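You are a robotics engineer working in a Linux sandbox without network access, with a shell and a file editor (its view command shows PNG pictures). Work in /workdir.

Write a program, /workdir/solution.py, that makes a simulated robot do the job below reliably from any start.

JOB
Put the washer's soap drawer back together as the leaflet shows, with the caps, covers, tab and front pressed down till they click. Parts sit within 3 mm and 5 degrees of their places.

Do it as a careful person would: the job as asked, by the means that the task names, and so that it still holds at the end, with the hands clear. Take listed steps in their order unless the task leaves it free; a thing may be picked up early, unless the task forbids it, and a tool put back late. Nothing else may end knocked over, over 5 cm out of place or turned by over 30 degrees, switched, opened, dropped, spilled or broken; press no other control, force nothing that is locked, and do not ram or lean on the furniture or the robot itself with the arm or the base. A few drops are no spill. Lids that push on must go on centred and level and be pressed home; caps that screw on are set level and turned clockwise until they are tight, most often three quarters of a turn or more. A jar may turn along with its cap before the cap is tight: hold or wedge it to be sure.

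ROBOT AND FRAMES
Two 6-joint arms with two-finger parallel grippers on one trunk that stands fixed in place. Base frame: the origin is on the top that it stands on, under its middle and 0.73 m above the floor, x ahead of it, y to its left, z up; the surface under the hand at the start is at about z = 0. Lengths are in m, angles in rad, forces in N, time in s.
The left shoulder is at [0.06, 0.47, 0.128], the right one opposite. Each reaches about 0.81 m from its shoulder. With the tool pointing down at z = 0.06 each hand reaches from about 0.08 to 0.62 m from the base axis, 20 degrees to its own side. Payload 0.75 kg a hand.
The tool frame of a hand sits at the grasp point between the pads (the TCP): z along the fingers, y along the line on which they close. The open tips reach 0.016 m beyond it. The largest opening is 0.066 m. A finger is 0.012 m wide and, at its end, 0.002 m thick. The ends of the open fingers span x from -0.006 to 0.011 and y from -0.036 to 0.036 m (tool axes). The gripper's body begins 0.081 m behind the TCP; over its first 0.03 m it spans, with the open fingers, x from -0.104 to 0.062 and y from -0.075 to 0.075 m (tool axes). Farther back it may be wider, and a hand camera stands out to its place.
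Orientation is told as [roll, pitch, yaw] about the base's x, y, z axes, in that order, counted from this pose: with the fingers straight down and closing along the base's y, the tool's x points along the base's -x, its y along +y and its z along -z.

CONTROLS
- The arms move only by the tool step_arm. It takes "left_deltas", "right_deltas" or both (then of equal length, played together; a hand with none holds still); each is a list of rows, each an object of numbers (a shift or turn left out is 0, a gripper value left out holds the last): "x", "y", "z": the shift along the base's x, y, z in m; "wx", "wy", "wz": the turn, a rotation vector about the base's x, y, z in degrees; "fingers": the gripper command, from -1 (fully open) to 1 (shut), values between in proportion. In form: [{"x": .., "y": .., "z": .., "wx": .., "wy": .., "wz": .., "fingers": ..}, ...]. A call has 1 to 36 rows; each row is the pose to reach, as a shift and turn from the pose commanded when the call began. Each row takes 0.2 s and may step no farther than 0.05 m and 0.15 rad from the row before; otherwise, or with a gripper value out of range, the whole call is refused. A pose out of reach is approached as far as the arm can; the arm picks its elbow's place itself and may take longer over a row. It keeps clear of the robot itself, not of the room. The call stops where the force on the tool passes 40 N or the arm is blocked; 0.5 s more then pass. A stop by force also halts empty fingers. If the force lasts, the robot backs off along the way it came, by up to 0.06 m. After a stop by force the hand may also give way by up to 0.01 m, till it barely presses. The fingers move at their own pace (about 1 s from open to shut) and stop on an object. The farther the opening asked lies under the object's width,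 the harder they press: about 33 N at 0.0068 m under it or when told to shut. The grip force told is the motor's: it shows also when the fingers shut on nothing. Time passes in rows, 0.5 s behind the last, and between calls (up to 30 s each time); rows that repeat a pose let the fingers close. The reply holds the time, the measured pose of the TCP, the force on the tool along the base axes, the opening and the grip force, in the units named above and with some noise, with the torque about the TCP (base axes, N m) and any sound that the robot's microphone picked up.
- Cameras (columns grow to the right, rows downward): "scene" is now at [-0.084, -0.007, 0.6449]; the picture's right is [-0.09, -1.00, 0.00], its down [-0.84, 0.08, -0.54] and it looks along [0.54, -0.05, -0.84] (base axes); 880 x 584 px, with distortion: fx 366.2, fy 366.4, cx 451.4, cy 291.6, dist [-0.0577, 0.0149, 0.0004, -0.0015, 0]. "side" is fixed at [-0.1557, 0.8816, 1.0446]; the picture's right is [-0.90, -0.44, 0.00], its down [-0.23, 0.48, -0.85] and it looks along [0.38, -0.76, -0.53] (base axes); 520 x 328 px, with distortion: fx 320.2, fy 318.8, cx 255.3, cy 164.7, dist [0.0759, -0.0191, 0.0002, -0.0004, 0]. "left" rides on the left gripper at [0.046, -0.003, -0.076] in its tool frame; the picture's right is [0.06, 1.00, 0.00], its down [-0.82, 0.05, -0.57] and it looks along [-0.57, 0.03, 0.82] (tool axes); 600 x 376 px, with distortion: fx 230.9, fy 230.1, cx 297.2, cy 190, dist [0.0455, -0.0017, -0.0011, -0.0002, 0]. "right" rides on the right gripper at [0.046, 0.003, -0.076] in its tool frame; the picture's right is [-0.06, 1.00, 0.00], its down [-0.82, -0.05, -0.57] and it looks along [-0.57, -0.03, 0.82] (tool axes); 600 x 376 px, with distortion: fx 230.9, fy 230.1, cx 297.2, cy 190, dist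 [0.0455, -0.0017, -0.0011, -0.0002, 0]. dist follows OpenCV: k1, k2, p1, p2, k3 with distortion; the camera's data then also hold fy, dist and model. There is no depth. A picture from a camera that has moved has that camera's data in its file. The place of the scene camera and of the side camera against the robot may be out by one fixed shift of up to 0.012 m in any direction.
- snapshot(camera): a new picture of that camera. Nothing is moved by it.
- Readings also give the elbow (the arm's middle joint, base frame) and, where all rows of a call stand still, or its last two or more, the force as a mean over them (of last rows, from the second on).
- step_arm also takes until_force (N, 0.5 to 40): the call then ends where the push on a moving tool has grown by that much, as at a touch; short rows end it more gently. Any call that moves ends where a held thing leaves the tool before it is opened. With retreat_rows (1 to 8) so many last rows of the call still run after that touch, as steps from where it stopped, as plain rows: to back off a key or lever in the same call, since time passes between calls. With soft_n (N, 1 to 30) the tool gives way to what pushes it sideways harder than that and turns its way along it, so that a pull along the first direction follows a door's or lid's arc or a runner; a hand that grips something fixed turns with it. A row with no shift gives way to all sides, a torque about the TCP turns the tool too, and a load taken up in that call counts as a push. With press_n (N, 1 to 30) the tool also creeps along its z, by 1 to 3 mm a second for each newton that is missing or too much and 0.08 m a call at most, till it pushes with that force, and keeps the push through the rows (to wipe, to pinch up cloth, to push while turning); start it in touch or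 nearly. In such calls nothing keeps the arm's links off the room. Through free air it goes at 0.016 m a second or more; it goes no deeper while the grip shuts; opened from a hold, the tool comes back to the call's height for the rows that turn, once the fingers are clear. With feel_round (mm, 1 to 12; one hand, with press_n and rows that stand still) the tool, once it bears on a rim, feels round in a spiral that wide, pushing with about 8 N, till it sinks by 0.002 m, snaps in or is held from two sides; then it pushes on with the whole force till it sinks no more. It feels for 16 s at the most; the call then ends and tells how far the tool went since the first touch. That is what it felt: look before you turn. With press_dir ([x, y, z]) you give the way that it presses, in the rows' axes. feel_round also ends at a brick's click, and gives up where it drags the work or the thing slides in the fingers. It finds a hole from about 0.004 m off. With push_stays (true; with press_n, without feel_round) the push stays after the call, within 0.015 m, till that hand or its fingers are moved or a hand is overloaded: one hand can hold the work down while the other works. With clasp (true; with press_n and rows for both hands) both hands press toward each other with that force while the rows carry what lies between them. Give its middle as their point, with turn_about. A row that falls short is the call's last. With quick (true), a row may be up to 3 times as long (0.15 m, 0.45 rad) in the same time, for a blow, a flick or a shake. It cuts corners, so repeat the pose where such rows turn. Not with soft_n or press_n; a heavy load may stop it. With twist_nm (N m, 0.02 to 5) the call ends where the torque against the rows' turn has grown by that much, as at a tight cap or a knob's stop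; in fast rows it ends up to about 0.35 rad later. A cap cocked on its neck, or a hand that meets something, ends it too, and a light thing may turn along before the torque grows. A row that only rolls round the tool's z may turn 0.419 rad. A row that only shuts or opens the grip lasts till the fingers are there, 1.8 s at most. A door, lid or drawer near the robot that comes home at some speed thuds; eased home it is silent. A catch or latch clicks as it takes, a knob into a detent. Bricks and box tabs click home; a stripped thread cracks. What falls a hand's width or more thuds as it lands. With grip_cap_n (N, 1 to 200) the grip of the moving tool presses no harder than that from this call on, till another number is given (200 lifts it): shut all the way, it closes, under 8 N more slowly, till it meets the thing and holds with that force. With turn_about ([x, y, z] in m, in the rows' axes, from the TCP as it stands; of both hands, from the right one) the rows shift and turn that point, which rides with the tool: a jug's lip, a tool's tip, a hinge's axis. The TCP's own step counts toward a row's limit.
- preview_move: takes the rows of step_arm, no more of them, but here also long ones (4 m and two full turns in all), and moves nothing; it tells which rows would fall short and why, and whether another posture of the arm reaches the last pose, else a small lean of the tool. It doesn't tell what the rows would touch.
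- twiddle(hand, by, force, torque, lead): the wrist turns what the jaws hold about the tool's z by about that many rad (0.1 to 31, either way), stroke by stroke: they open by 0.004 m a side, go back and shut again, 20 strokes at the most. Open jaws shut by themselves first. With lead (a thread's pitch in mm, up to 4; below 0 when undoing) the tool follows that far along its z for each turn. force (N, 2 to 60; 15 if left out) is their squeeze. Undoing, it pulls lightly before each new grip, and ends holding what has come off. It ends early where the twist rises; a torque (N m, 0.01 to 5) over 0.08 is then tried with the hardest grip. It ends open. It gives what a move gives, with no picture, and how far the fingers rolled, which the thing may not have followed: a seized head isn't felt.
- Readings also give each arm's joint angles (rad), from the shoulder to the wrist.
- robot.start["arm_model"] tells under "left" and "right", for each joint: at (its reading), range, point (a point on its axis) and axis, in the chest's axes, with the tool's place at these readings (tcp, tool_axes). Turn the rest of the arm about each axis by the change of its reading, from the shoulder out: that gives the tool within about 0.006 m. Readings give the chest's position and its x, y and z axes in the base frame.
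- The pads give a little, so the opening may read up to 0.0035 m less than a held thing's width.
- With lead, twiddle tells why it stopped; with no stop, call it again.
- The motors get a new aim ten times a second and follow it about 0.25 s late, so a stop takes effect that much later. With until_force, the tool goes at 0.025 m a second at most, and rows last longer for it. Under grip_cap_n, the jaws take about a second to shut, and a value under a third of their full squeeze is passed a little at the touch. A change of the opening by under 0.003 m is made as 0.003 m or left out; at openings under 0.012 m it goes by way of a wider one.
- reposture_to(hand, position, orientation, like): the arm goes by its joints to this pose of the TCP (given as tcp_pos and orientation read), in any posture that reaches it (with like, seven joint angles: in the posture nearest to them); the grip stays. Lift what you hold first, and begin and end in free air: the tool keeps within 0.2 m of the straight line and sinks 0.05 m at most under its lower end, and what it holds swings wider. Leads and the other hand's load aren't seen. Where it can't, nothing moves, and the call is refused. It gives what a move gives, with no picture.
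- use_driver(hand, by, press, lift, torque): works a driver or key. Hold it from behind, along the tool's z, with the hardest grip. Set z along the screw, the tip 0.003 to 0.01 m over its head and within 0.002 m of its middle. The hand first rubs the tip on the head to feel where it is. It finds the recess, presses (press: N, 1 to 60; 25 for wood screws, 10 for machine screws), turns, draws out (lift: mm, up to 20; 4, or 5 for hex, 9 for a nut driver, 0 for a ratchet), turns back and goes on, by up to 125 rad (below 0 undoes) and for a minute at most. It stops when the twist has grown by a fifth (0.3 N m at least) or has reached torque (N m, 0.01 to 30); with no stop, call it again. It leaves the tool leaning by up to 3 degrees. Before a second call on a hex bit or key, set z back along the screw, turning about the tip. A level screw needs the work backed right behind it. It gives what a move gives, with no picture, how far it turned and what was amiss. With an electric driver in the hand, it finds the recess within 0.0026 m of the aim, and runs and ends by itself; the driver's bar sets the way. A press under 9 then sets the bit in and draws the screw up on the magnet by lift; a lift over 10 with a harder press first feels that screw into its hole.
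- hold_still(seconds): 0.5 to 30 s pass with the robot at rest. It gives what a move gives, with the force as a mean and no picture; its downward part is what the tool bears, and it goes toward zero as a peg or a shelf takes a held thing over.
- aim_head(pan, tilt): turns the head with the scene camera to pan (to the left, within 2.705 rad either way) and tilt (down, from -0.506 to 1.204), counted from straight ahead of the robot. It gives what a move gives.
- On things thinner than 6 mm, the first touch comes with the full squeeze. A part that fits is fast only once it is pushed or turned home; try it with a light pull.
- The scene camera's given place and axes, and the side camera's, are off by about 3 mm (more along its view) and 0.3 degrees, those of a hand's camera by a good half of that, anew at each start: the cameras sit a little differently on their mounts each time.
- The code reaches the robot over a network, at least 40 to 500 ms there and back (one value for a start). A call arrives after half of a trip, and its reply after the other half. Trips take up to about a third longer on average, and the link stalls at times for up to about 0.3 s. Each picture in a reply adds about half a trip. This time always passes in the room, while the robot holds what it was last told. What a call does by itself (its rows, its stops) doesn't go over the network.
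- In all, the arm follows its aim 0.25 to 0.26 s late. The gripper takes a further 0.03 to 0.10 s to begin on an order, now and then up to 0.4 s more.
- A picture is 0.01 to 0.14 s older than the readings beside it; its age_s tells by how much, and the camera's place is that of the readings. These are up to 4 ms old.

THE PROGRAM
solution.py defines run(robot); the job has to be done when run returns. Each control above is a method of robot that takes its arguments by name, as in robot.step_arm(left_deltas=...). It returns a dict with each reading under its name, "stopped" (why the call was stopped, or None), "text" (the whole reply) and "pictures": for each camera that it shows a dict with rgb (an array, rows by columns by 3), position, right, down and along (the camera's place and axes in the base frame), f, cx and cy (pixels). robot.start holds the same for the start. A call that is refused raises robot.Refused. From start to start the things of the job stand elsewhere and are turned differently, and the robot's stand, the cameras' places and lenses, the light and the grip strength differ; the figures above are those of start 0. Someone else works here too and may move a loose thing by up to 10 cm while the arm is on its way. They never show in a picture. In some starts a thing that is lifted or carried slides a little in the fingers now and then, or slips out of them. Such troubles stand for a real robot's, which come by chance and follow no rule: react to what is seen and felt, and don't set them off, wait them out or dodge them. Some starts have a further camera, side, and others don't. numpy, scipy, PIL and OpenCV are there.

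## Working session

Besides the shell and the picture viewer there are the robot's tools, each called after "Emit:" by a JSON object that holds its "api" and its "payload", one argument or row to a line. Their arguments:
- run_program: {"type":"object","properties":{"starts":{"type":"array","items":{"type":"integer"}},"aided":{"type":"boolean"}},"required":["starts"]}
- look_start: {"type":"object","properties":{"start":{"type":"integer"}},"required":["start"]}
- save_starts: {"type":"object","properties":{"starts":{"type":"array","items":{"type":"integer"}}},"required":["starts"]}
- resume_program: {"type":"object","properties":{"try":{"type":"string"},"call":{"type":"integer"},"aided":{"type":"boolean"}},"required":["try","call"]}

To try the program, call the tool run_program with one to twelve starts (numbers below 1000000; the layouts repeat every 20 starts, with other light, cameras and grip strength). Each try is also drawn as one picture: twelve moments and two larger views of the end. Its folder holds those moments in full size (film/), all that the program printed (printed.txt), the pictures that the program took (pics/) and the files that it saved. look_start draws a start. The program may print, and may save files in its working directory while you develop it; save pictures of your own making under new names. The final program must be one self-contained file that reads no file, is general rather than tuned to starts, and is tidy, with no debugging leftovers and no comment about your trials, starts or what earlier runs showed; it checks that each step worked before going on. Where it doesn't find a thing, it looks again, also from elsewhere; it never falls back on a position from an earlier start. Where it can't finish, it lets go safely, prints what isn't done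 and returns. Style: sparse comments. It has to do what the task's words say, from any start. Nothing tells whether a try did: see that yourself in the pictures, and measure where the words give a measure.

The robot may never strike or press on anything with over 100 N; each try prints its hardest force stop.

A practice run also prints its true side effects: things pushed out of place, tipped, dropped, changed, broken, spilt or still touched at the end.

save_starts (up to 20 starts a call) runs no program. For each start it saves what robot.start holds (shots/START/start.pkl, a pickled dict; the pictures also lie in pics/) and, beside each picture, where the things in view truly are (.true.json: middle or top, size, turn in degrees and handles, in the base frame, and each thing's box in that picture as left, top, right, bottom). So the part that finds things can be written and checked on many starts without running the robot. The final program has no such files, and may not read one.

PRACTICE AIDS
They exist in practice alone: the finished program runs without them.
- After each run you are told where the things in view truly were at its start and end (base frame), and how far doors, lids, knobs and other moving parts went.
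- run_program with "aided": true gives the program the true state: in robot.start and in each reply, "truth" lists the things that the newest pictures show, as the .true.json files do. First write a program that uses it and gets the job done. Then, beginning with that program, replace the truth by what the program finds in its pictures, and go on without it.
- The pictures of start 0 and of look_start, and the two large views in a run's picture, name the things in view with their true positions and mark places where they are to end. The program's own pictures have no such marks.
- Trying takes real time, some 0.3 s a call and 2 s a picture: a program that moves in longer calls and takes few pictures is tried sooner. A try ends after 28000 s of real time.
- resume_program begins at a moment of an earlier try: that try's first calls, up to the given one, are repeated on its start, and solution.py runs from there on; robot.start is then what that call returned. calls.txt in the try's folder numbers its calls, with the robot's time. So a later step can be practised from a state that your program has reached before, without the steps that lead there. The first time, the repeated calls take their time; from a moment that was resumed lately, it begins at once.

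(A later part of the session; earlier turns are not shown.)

View /workdir/v/a.png

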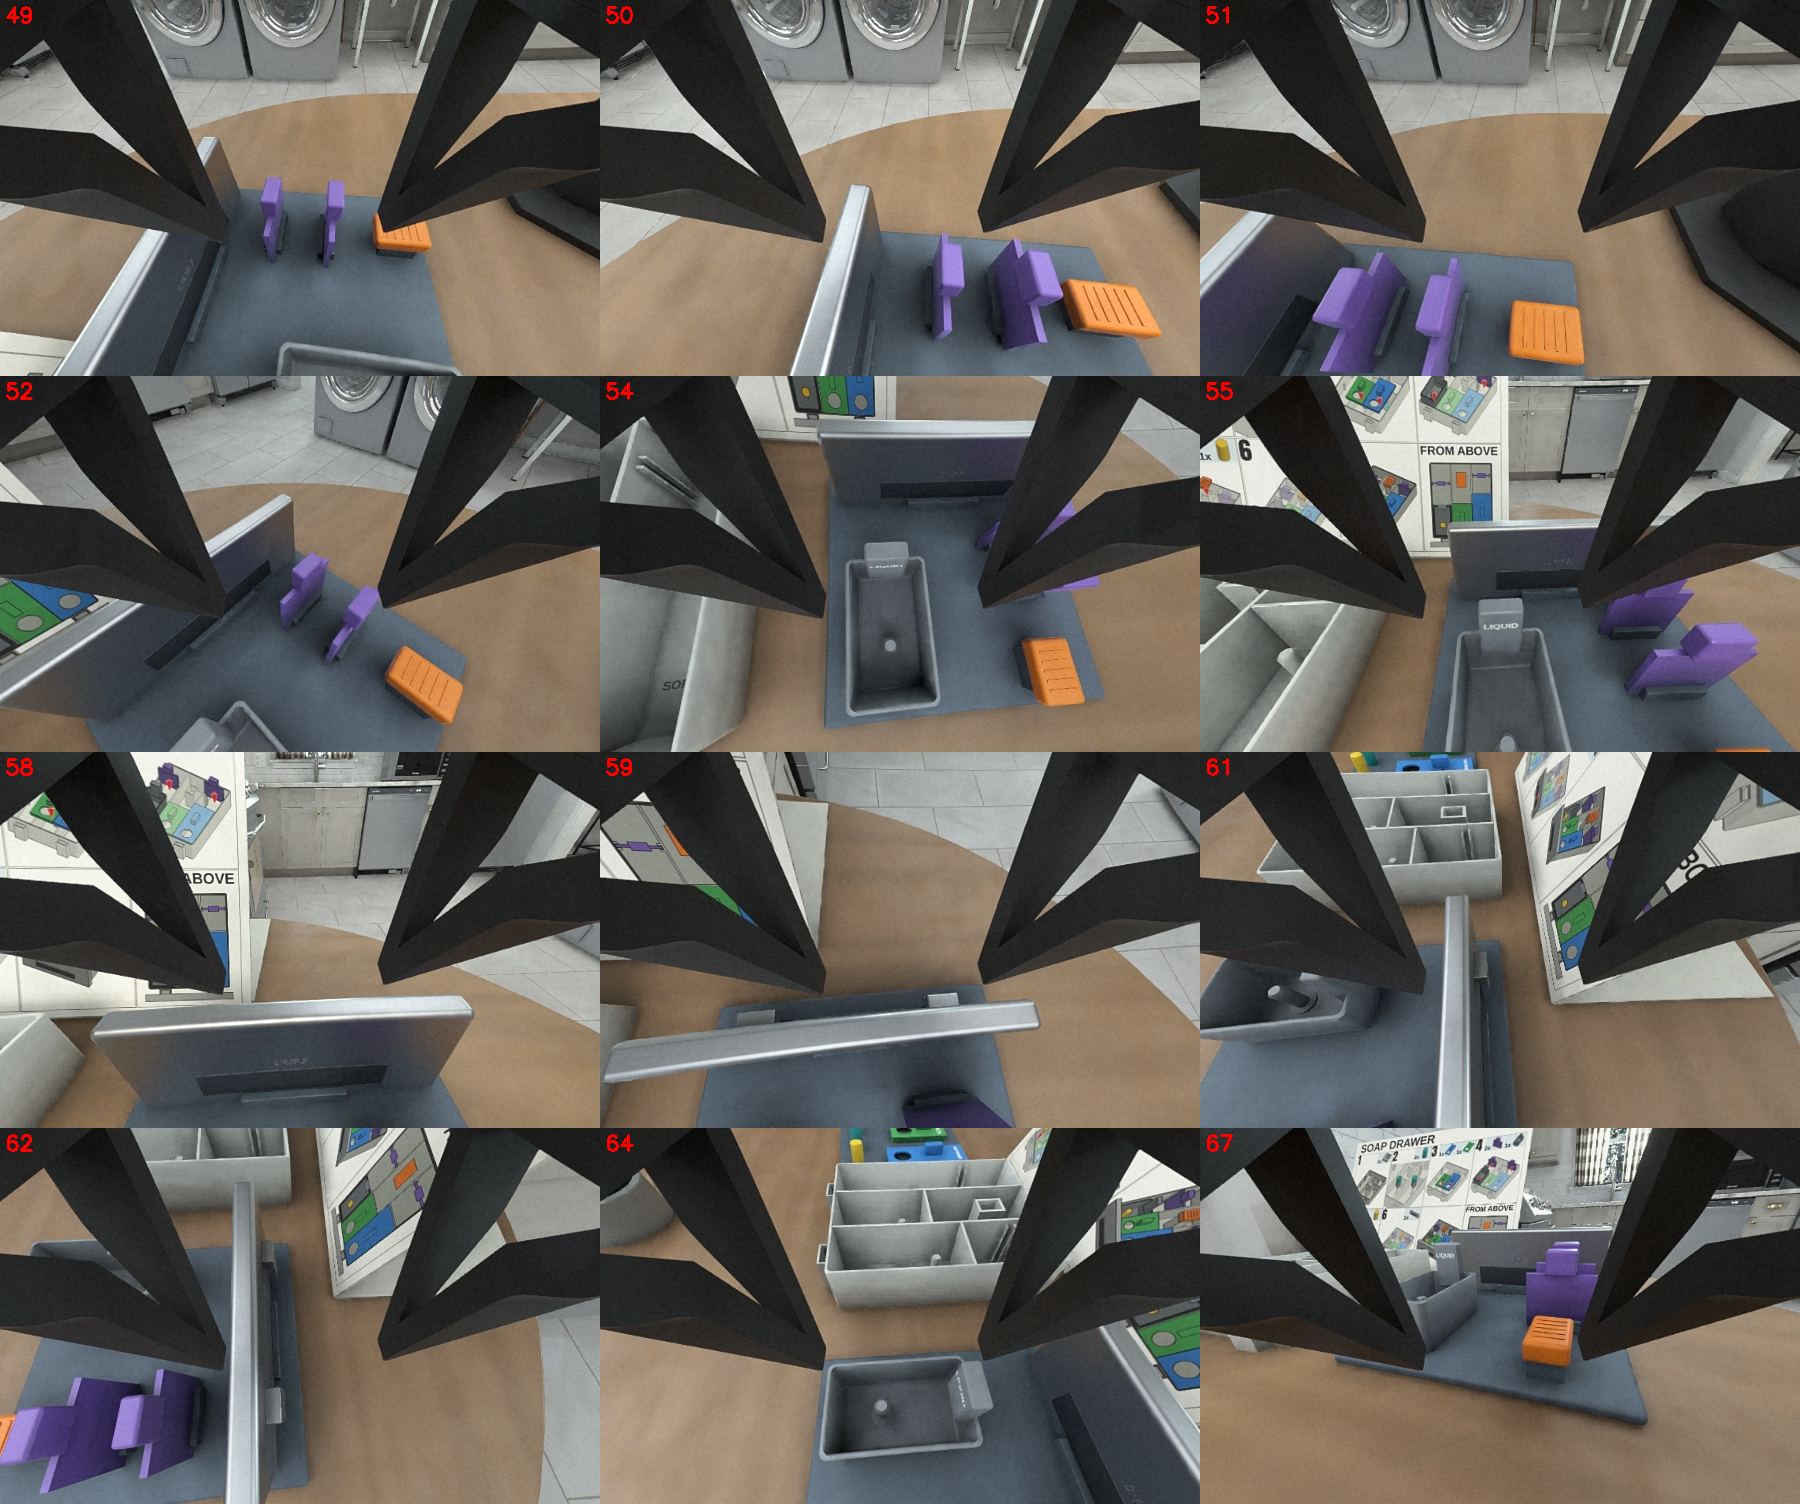

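View /workdir/v/b.png

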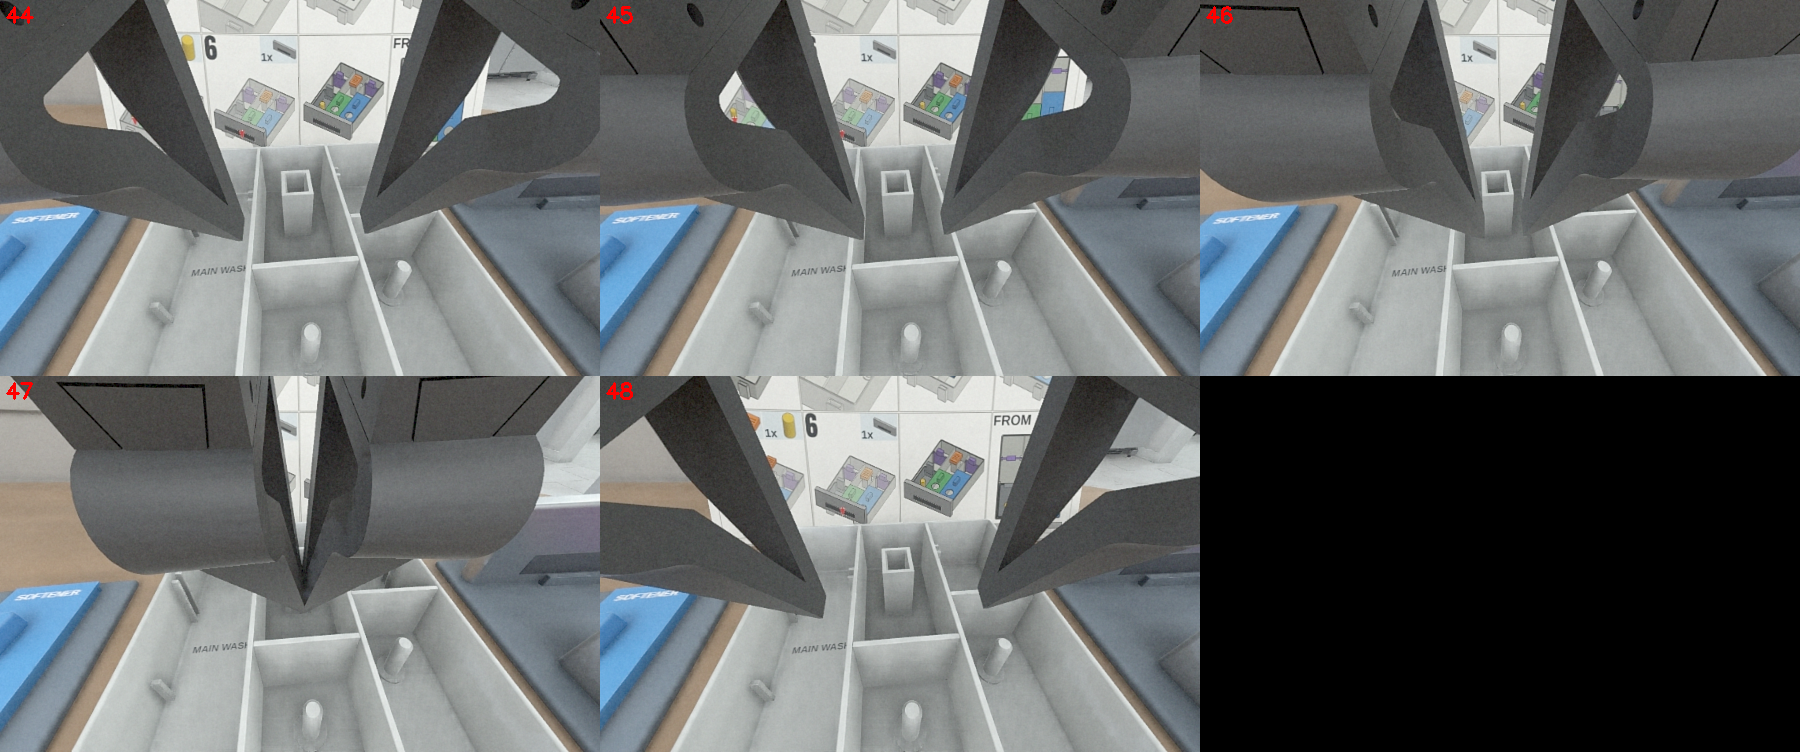

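```bash
cd /workdir; ls; ls dev runs; cat dev/vis.py
```

```text
dev
pics
runs
shots
solution.py
start0
v
dev:
arm3.pkl
base0.py
base1.py
e1.py
e2.py
e3.py
kin.py
m_tub.py
t1.py
t2.py
t3.py
t4.py
t5.py
tools.py
tub_par.pkl
vis.py

runs:
002_start2
003_start3
004_start3
005_start12
005_start3
005_start7
006_start3
006_start7
import cv2
import numpy as np
from scipy.spatial.transform import Rotation

MM = 0.001
X, Y, Z = np.eye(3)


# ---------------------------------------------------------------- poses

def pose(p=(0, 0, 0), R=np.eye(3)):
    T = np.eye(4)
    T[:3, :3], T[:3, 3] = R, p
    return T


def inv(T):
    return pose(-T[:3, :3].T @ T[:3, 3], T[:3, :3].T)


def turn(v):
    return Rotation.from_rotvec(v).as_matrix()


def turn_of(R):
    return Rotation.from_matrix(R[:3, :3]).as_rotvec()


def twist(d):
    return pose(d[:3], turn(d[3:]))


def twist_of(T):
    return np.r_[T[:3, 3], turn_of(T)]


def apply(T, P):
    return np.asarray(P) @ T[:3, :3].T + T[:3, 3]


def unit(v):
    return v / (np.linalg.norm(v, axis=-1, keepdims=True) + 1e-12)


def flat(x, y, z, yaw=0.0):
    return pose((x, y, z), turn(yaw * Z))


def yaw_of(T):
    return np.arctan2(T[1, 0] - T[0, 1], T[0, 0] + T[1, 1])


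# ---------------------------------------------------------------- shapes

class Shape:
    """Boxes (x0, x1, y0, y1, z0, z1, bevel) and upright rods (x, y, radius, z0, z1, bevel), in mm."""

    def __init__(self, boxes=(), rods=(), holes=(), step=3.0, hue=None, floor=None, corners=(), counts=None):
        self.boxes = np.array(boxes, float).reshape(-1, 7) * MM
        self.rods = np.array(rods, float).reshape(-1, 6) * MM
        self.hue, self.step = hue, step * MM
        self.counts = [] if counts is None else counts
        self._n = iter(counts) if counts is not None else None
        rows = [self._box_edges(b) for b in self.boxes]
        for x, y, r, z0, z1, bevel in self.rods:
            rows += [self._ring(x, y, r, z1, bevel, 1, 1), self._ring(x, y, r, z0, bevel, -1, 1)]
        rows += [self._ring(x * MM, y * MM, r * MM, z * MM, 0, up, -1) for x, y, r, z, up in holes]
        E = np.vstack(rows)
        P, A, B = E[:, :3], E[:, 3:6], E[:, 6:9]
        gap = 0.3 * MM
        buried = self.inside(P + gap * (A - B)) | self.inside(P + gap * (B - A))
        buried[len(E) - sum(map(len, rows[len(rows) - len(holes):])):] = False
        if floor is not None:
            buried |= P[:, 2] < floor * MM
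        for x, y, r in corners:
            buried |= np.hypot(P[:, 0] - x * MM, P[:, 1] - y * MM) < r * MM
        self.all_edges, self.keep = E, ~buried
        self.edges = E[~buried]

    def _count(self, length, least):
        if self._n is not None:
            return next(self._n)
        n = max(least, int(length / self.step))
        self.counts.append(n)
        return n

    def _box_edges(self, b):
        lim, rows = b[:6].reshape(3, 2), []
        for d, i, j in ((0, 2, 1), (1, 2, 0), (2, 0, 1)):
            n = self._count(lim[d, 1] - lim[d, 0] - 2 * b[6], 1)
            for si in (0, 1):
                for sj in (0, 1):
                    E = np.zeros((n, 10))
                    E[:, d] = lim[d, 0] + b[6] + (np.arange(n) + 0.5) / n * (lim[d, 1] - lim[d, 0] - 2 * b[6])
                    E[:, i], E[:, j] = lim[i, si], lim[j, sj]
                    E[:, 3 + i], E[:, 6 + j], E[:, 9] = 2 * si - 1, 2 * sj - 1, b[6]
                    rows.append(E)
        return np.vstack(rows)

    def _ring(self, x, y, r, z, bevel, up, out):
        n = self._count(2 * np.pi * r, 16)
        a = np.arange(n) * 2 * np.pi / n
        E = np.zeros((n, 10))
        E[:, 0], E[:, 1], E[:, 2] = x + r * np.cos(a), y + r * np.sin(a), z
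        E[:, 5], E[:, 6], E[:, 7], E[:, 9] = up, out * np.cos(a), out * np.sin(a), bevel
        return E

    def inside(self, P):
        b, c = self.boxes, self.rods
        hit = ((P[:, None] > b[:, 0:6:2]) & (P[:, None] < b[:, 1:6:2])).all(2).any(1)
        r = np.hypot(P[:, :1] - c[:, 0], P[:, 1:2] - c[:, 1])
        return hit | ((r < c[:, 2]) & (P[:, 2:] > c[:, 3]) & (P[:, 2:] < c[:, 4])).any(1)

    def hides(self, eye, P, grow=0.0):
        """Which of the points P lie behind the shape, seen from eye."""
        d = P - eye
        d = np.where(abs(d) < 1e-9, 1e-9, d)
        hit = np.zeros(len(P), bool)
        if len(self.boxes):
            g = grow - (self.boxes[:, 6:] * 0.3 if grow < 0 else 0)
            t0 = (self.boxes[:, 0:6:2] - g - eye) / d[:, None]
            t1 = (self.boxes[:, 1:6:2] + g - eye) / d[:, None]
            near, far = np.minimum(t0, t1).max(2), np.maximum(t0, t1).min(2)
            hit |= ((near < far) & (near < 1) & (far > 0)).any(1)
        for x, y, r, z0, z1, bevel in self.rods:
            g = grow - (bevel * 0.3 if grow < 0 else 0)
            e = eye[:2] - (x, y)
            a, b = (d[:, :2] ** 2).sum(1), d[:, :2] @ e
            root = b * b - a * (e @ e - (r + g) ** 2)
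            s = np.sqrt(np.maximum(root, 0))
            t0, t1 = (z0 - g - eye[2]) / d[:, 2], (z1 + g - eye[2]) / d[:, 2]
            near, far = np.maximum((-b - s) / a, np.minimum(t0, t1)), np.minimum((s - b) / a, np.maximum(t0, t1))
            hit |= (root > 0) & (near < far) & (near < 1) & (far > 0)
        return hit

    def contour(self, eye, every=False):
        """Edge points, their directions, outward normals, whether they are outline, and whether beside a top face."""
        E = self.all_edges if every else self.edges
        P, A, B, r = E[:, :3], E[:, 3:6], E[:, 6:9], E[:, 9:]
        D, V = np.cross(A, B), unit(eye - P)
        fa, fb = (A * V).sum(1), (B * V).sum(1)
        outline = (fa > 0) != (fb > 0)
        N = unit(np.cross(D, V))
        N *= np.sign((N * np.where(outline[:, None], A + B, B)).sum(1))[:, None]
        Q = P + r * (np.where(outline[:, None], N, (A + B) * 0.7071) - A - B)
        ok = np.where(outline, True, (fa > 0) & (r[:, 0] < 1.05 * MM))
        if every:
            ok &= self.keep
        top = (A[:, 2] > 0.5) & (fa > 0)
        parts = [(Q, D, N, outline, top, ok)]
        for x, y, rad, z0, z1, bevel in self.rods:
            e = eye[:2] - (x, y)
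            far = max(np.hypot(*e), rad * 1.01)
            z = np.linspace(z0 + bevel, z1 - bevel, 14)[1:-1]
            for side in (-1, 1):
                a = np.arctan2(e[1], e[0]) + side * np.arccos(rad / far)
                n = np.tile([np.cos(a), np.sin(a), 0], (len(z), 1))
                yes = np.ones(len(z), bool)
                parts.append((n * rad + (x, y, 0) + np.outer(z, Z), n * 0 + Z, n, yes, ~yes, yes & (far > rad * 1.5)))
        Q, D, N, outline, top, ok = (np.concatenate(c) for c in zip(*parts))
        ok[ok] = ~self.hides(eye, Q[ok], -0.15 * MM)
        if every:
            return Q, D, N, outline, top, ok
        return Q[ok], D[ok], N[ok], outline[ok], top[ok]


def tube(x0, x1, y0, y1, z0, z1, wall, bevel=0.0):
    return [(x0, x0 + wall, y0, y1, z0, z1, bevel), (x1 - wall, x1, y0, y1, z0, z1, bevel),
            (x0, x1, y0, y0 + wall, z0, z1, bevel), (x0, x1, y1 - wall, y1, z0, z1, bevel)]


# ---------------------------------------------------------------- pictures

class View:
    def __init__(self, pic):
        self.rgb = pic["rgb"]
        self.img = cv2.GaussianBlur(self.rgb.astype(np.float32), (0, 0), 0.6)
        self.h, self.w = self.rgb.shape[:2]
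        self.f = np.array([pic["f"], pic.get("fy", pic["f"])])
        self.c = np.array([pic["cx"], pic["cy"]])
        self.dist = np.array(pic.get("dist", [0] * 5), float)
        u, _, vt = np.linalg.svd(np.array([pic["right"], pic["down"], pic["along"]]).T)
        self.T = pose(pic["position"], u @ vt)
        self.free = np.ones((self.h, self.w), bool)

    def project(self, P):
        z = np.maximum(P[..., 2], 0.005)
        x, y = P[..., 0] / z, P[..., 1] / z
        k1, k2, p1, p2, _ = self.dist
        r = np.minimum(x * x + y * y, 3.0)
        k = 1 + r * (k1 + k2 * r)
        u = x * k + 2 * p1 * x * y + p2 * (r + 2 * x * x)
        v = y * k + 2 * p2 * x * y + p1 * (r + 2 * y * y)
        return np.stack([u, v], -1) * self.f + self.c

    def rays(self, uv):
        K = np.array([[self.f[0], 0, self.c[0]], [0, self.f[1], self.c[1]], [0, 0, 1]])
        xy = cv2.undistortPoints(np.array(uv, float).reshape(-1, 1, 2), K, self.dist).reshape(-1, 2)
        return np.c_[xy, np.ones(len(xy))]

    def on_plane(self, uv, z):
        d = self.rays(uv) @ self.T[:3, :3].T
        return self.T[:3, 3] + d * ((z - self.T[2, 3]) / np.minimum(d[:, 2], -1e-3))[:, None]

    def sees(self, uv):
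        u, v = np.round(uv).astype(int).T
        ok = (u > 3) & (v > 3) & (u < self.w - 4) & (v < self.h - 4)
        ok[ok] = self.free[v[ok], u[ok]]
        return ok

    def sample(self, uv):
        uv = uv.astype(np.float32)
        return cv2.remap(self.img, uv[..., 0], uv[..., 1], cv2.INTER_LINEAR, borderMode=cv2.BORDER_REPLICATE)


def hue_match(rgb, hue):
    """How well colours (0 to 1) fit hue = (angle, half width, least saturation)."""
    hsv = cv2.cvtColor(np.ascontiguousarray(rgb, np.float32), cv2.COLOR_RGB2HSV)
    off = abs((hsv[..., 0] - hue[0] + 180) % 360 - 180)
    return np.clip((hue[1] - off) / 10 + 0.5, 0, 1) * np.clip((hsv[..., 1] - hue[2]) / 0.12 + 0.5, 0, 1)


def edge_candidates(view, shape, uv, n, outline, top, reach, most=5):
    """Places and strengths of the likeliest edges along each normal."""
    s = np.arange(-reach - 3, reach + 3.01, 0.5)
    line = uv[:, None] + s[:, None] * n[:, None]
    side = n[:, None, ::-1] * (1, -1)
    c = (view.sample(line) + view.sample(line + side) + view.sample(line - side)) / 3
    d = c[:, 7:-5] - c[:, 5:-7]
    g = np.linalg.norm(d, axis=2) / 1.73
    w = g / (g + 4 + 0.05 * c[:, 6:-6].mean(2))
    darker = d.sum(2) < 0
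    if shape.hue:
        m = hue_match(c, shape.hue)
        inner, outer = np.maximum(m[:, 2:-10], m[:, :-12]), np.minimum(m[:, 10:-2], m[:, 12:])
        w = w * inner * np.where(outline[:, None], 1 - 0.75 * outer, 0.7 * outer)
    else:
        inner = c[:, 3:-9]
        grey = np.clip((0.3 - np.ptp(inner, axis=2) / (inner.max(2) + 1)) / 0.1, 0, 1)
        w = w * grey * np.where(top[:, None] & ~darker, 0.25, 1)
    a, b, e = g[:, :-2], g[:, 1:-1], g[:, 2:]
    w = w[:, 1:-1] * ((b > a) & (b >= e))
    at = s[7:-7] + 0.25 * (a - e) / np.minimum(a - 2 * b + e, -1e-6)
    best = np.argsort(-w, axis=1)[:, :most]
    at, w = np.take_along_axis(at, best, 1), np.take_along_axis(w, best, 1)
    at = np.where(w > 0, at, 0)
    ok = view.sees((uv[:, None] + at[..., None] * n[:, None]).reshape(-1, 2)).reshape(at.shape)
    return at, w ** 2 * ok


def measure(view, shape, T, others, reach, thin=1):
    """Jacobians and edge candidates of a shape at pose T in a view whose camera is at view.T."""
    C = inv(view.T) @ T
    Q, D, N, outline, top = (a[::thin] for a in shape.contour(inv(C)[:3, 3]))
    P = apply(C, Q)
    uv = view.project(P)
    ok = view.sees(uv) & (P[:, 2] > 0.02)
    for other, To in others:
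        O = inv(To) @ view.T
        ok[ok] = ~other.hides(O[:3, 3], apply(O, P[ok] * 0.97), 0.7 * MM)
    Q, D, N, outline, top, P, uv = (a[ok] for a in (Q, D, N, outline, top, P, uv))
    if len(Q) < 3:
        return np.zeros((0, 6)), np.zeros((0, 5)), np.zeros((0, 5)), uv, uv
    G = np.stack([view.project(P + 1e-5 * axis) - uv for axis in C[:3, :3].T], 2) / 1e-5
    n = unit(np.einsum("nij,nj->ni", G, D))[:, ::-1] * (1, -1)
    J = np.einsum("ni,nij->nj", n, G)
    sign = np.sign((J * N).sum(1))[:, None]
    n, J = n * sign, J * sign
    at, w = edge_candidates(view, shape, uv, n, outline, top, reach)
    return np.c_[J, np.cross(Q, J)], at, w, uv, n


def settle(J, at, w, info, offset, seeds, widths):
    """Soft assignment of edges with a shrinking window, from many seeds at once."""
    d = seeds
    JJ = (J[:, :, None] * J[:, None]).reshape(len(J), 36)
    for width in widths:
        r = (at - (d @ J.T)[..., None]).astype(np.float32)
        p = w * np.exp(r * r * np.float32(-0.5 / width ** 2))
        total = p.sum(2)
        scale = 0.15 / width ** 2 / (total + 0.08)
        H = ((total * scale) @ JJ).reshape(-1, 6, 6) + info
        d = d + np.linalg.solve(H, (((p * r).sum(2) * scale) @ J - (d + offset) @ info)[..., None])[..., 0]
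    score = 0.15 * np.log1p(total / 0.08).sum(1) - 0.5 * ((d + offset) @ info * (d + offset)).sum(1)
    return d, score, H


class Fit:
    def __init__(self, T, count=0, share=0.0, cov=None, score=-np.inf):
        self.T, self.count, self.share, self.cov, self.score = T, count, share, cov, score


def fit(views, shape, T0, cov, others=(), reach=20, seeds=40):
    """The pose of a shape near T0 (with covariance cov, in its own axes) that best fits the views."""
    info = np.linalg.inv(cov)

    def gather(T, reach, thin=1):
        return [np.concatenate(a) for a in zip(*(measure(v, shape, T, others, reach, thin)[:3] for v in views))]

    starts = [T0]
    if reach > 6:
        J, at, w = gather(T0, reach, 1 + len(shape.edges) // 700)
        if len(J) < 8:
            return Fit(T0, cov=cov)
        d = np.random.default_rng(0).multivariate_normal(np.zeros(6), cov, seeds, method="cholesky")
        d *= np.minimum(1, 0.8 * reach / np.percentile(abs(d @ J.T), 80, axis=1))[:, None]
        d[0] = 0
        d, score, _ = settle(J, at, w, info, 0, d, [5, 5, 4, 4, 3, 3, 2, 2, 1.5, 1.5, 1.2, 1.2])
        picks = []
        for i in np.argsort(-score):
            if len(picks) < 3 and all(np.sqrt(np.mean((J @ (d[i] - e)) ** 2)) > 1.5 for e in picks):
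                picks.append(d[i])
        starts = [T0 @ twist(e) for e in picks]
    best = Fit(T0, cov=cov)
    for T in starts:
        for span, widths in ((6, [2.5, 2, 2, 1.5, 1.5, 1, 1]), (3, [1, 1, 0.7, 0.7, 0.7])):
            J, at, w = gather(T, span)
            if len(J) < 8:
                break
            d, score, H = settle(J, at, w, info, twist_of(inv(T0) @ T), np.zeros((1, 6)), widths)
            T = T @ twist(d[0])
        else:
            hits = ((abs(at - (J @ d[0])[:, None]) < 1.0) & (w > 0.1)).any(1)
            if score[0] > best.score:
                best = Fit(T, int(hits.sum()), hits.mean(), np.linalg.inv(H[0]), score[0])
    return best


def spread(T, pivot, shift, angle, axes=np.eye(3)):
    """Covariance, in the axes of pose T, of shifts (mm) along and turns (degrees) about axes through pivot."""
    R = T[:3, :3].T @ axes
    arm = apply(inv(T), pivot)
    M = np.block([[R, np.cross(arm, R.T).T], [np.zeros((3, 3)), R]])
    s = np.r_[np.ones(3) * shift * MM, np.radians(np.ones(3) * angle)]
    return M * s ** 2 @ M.T
```

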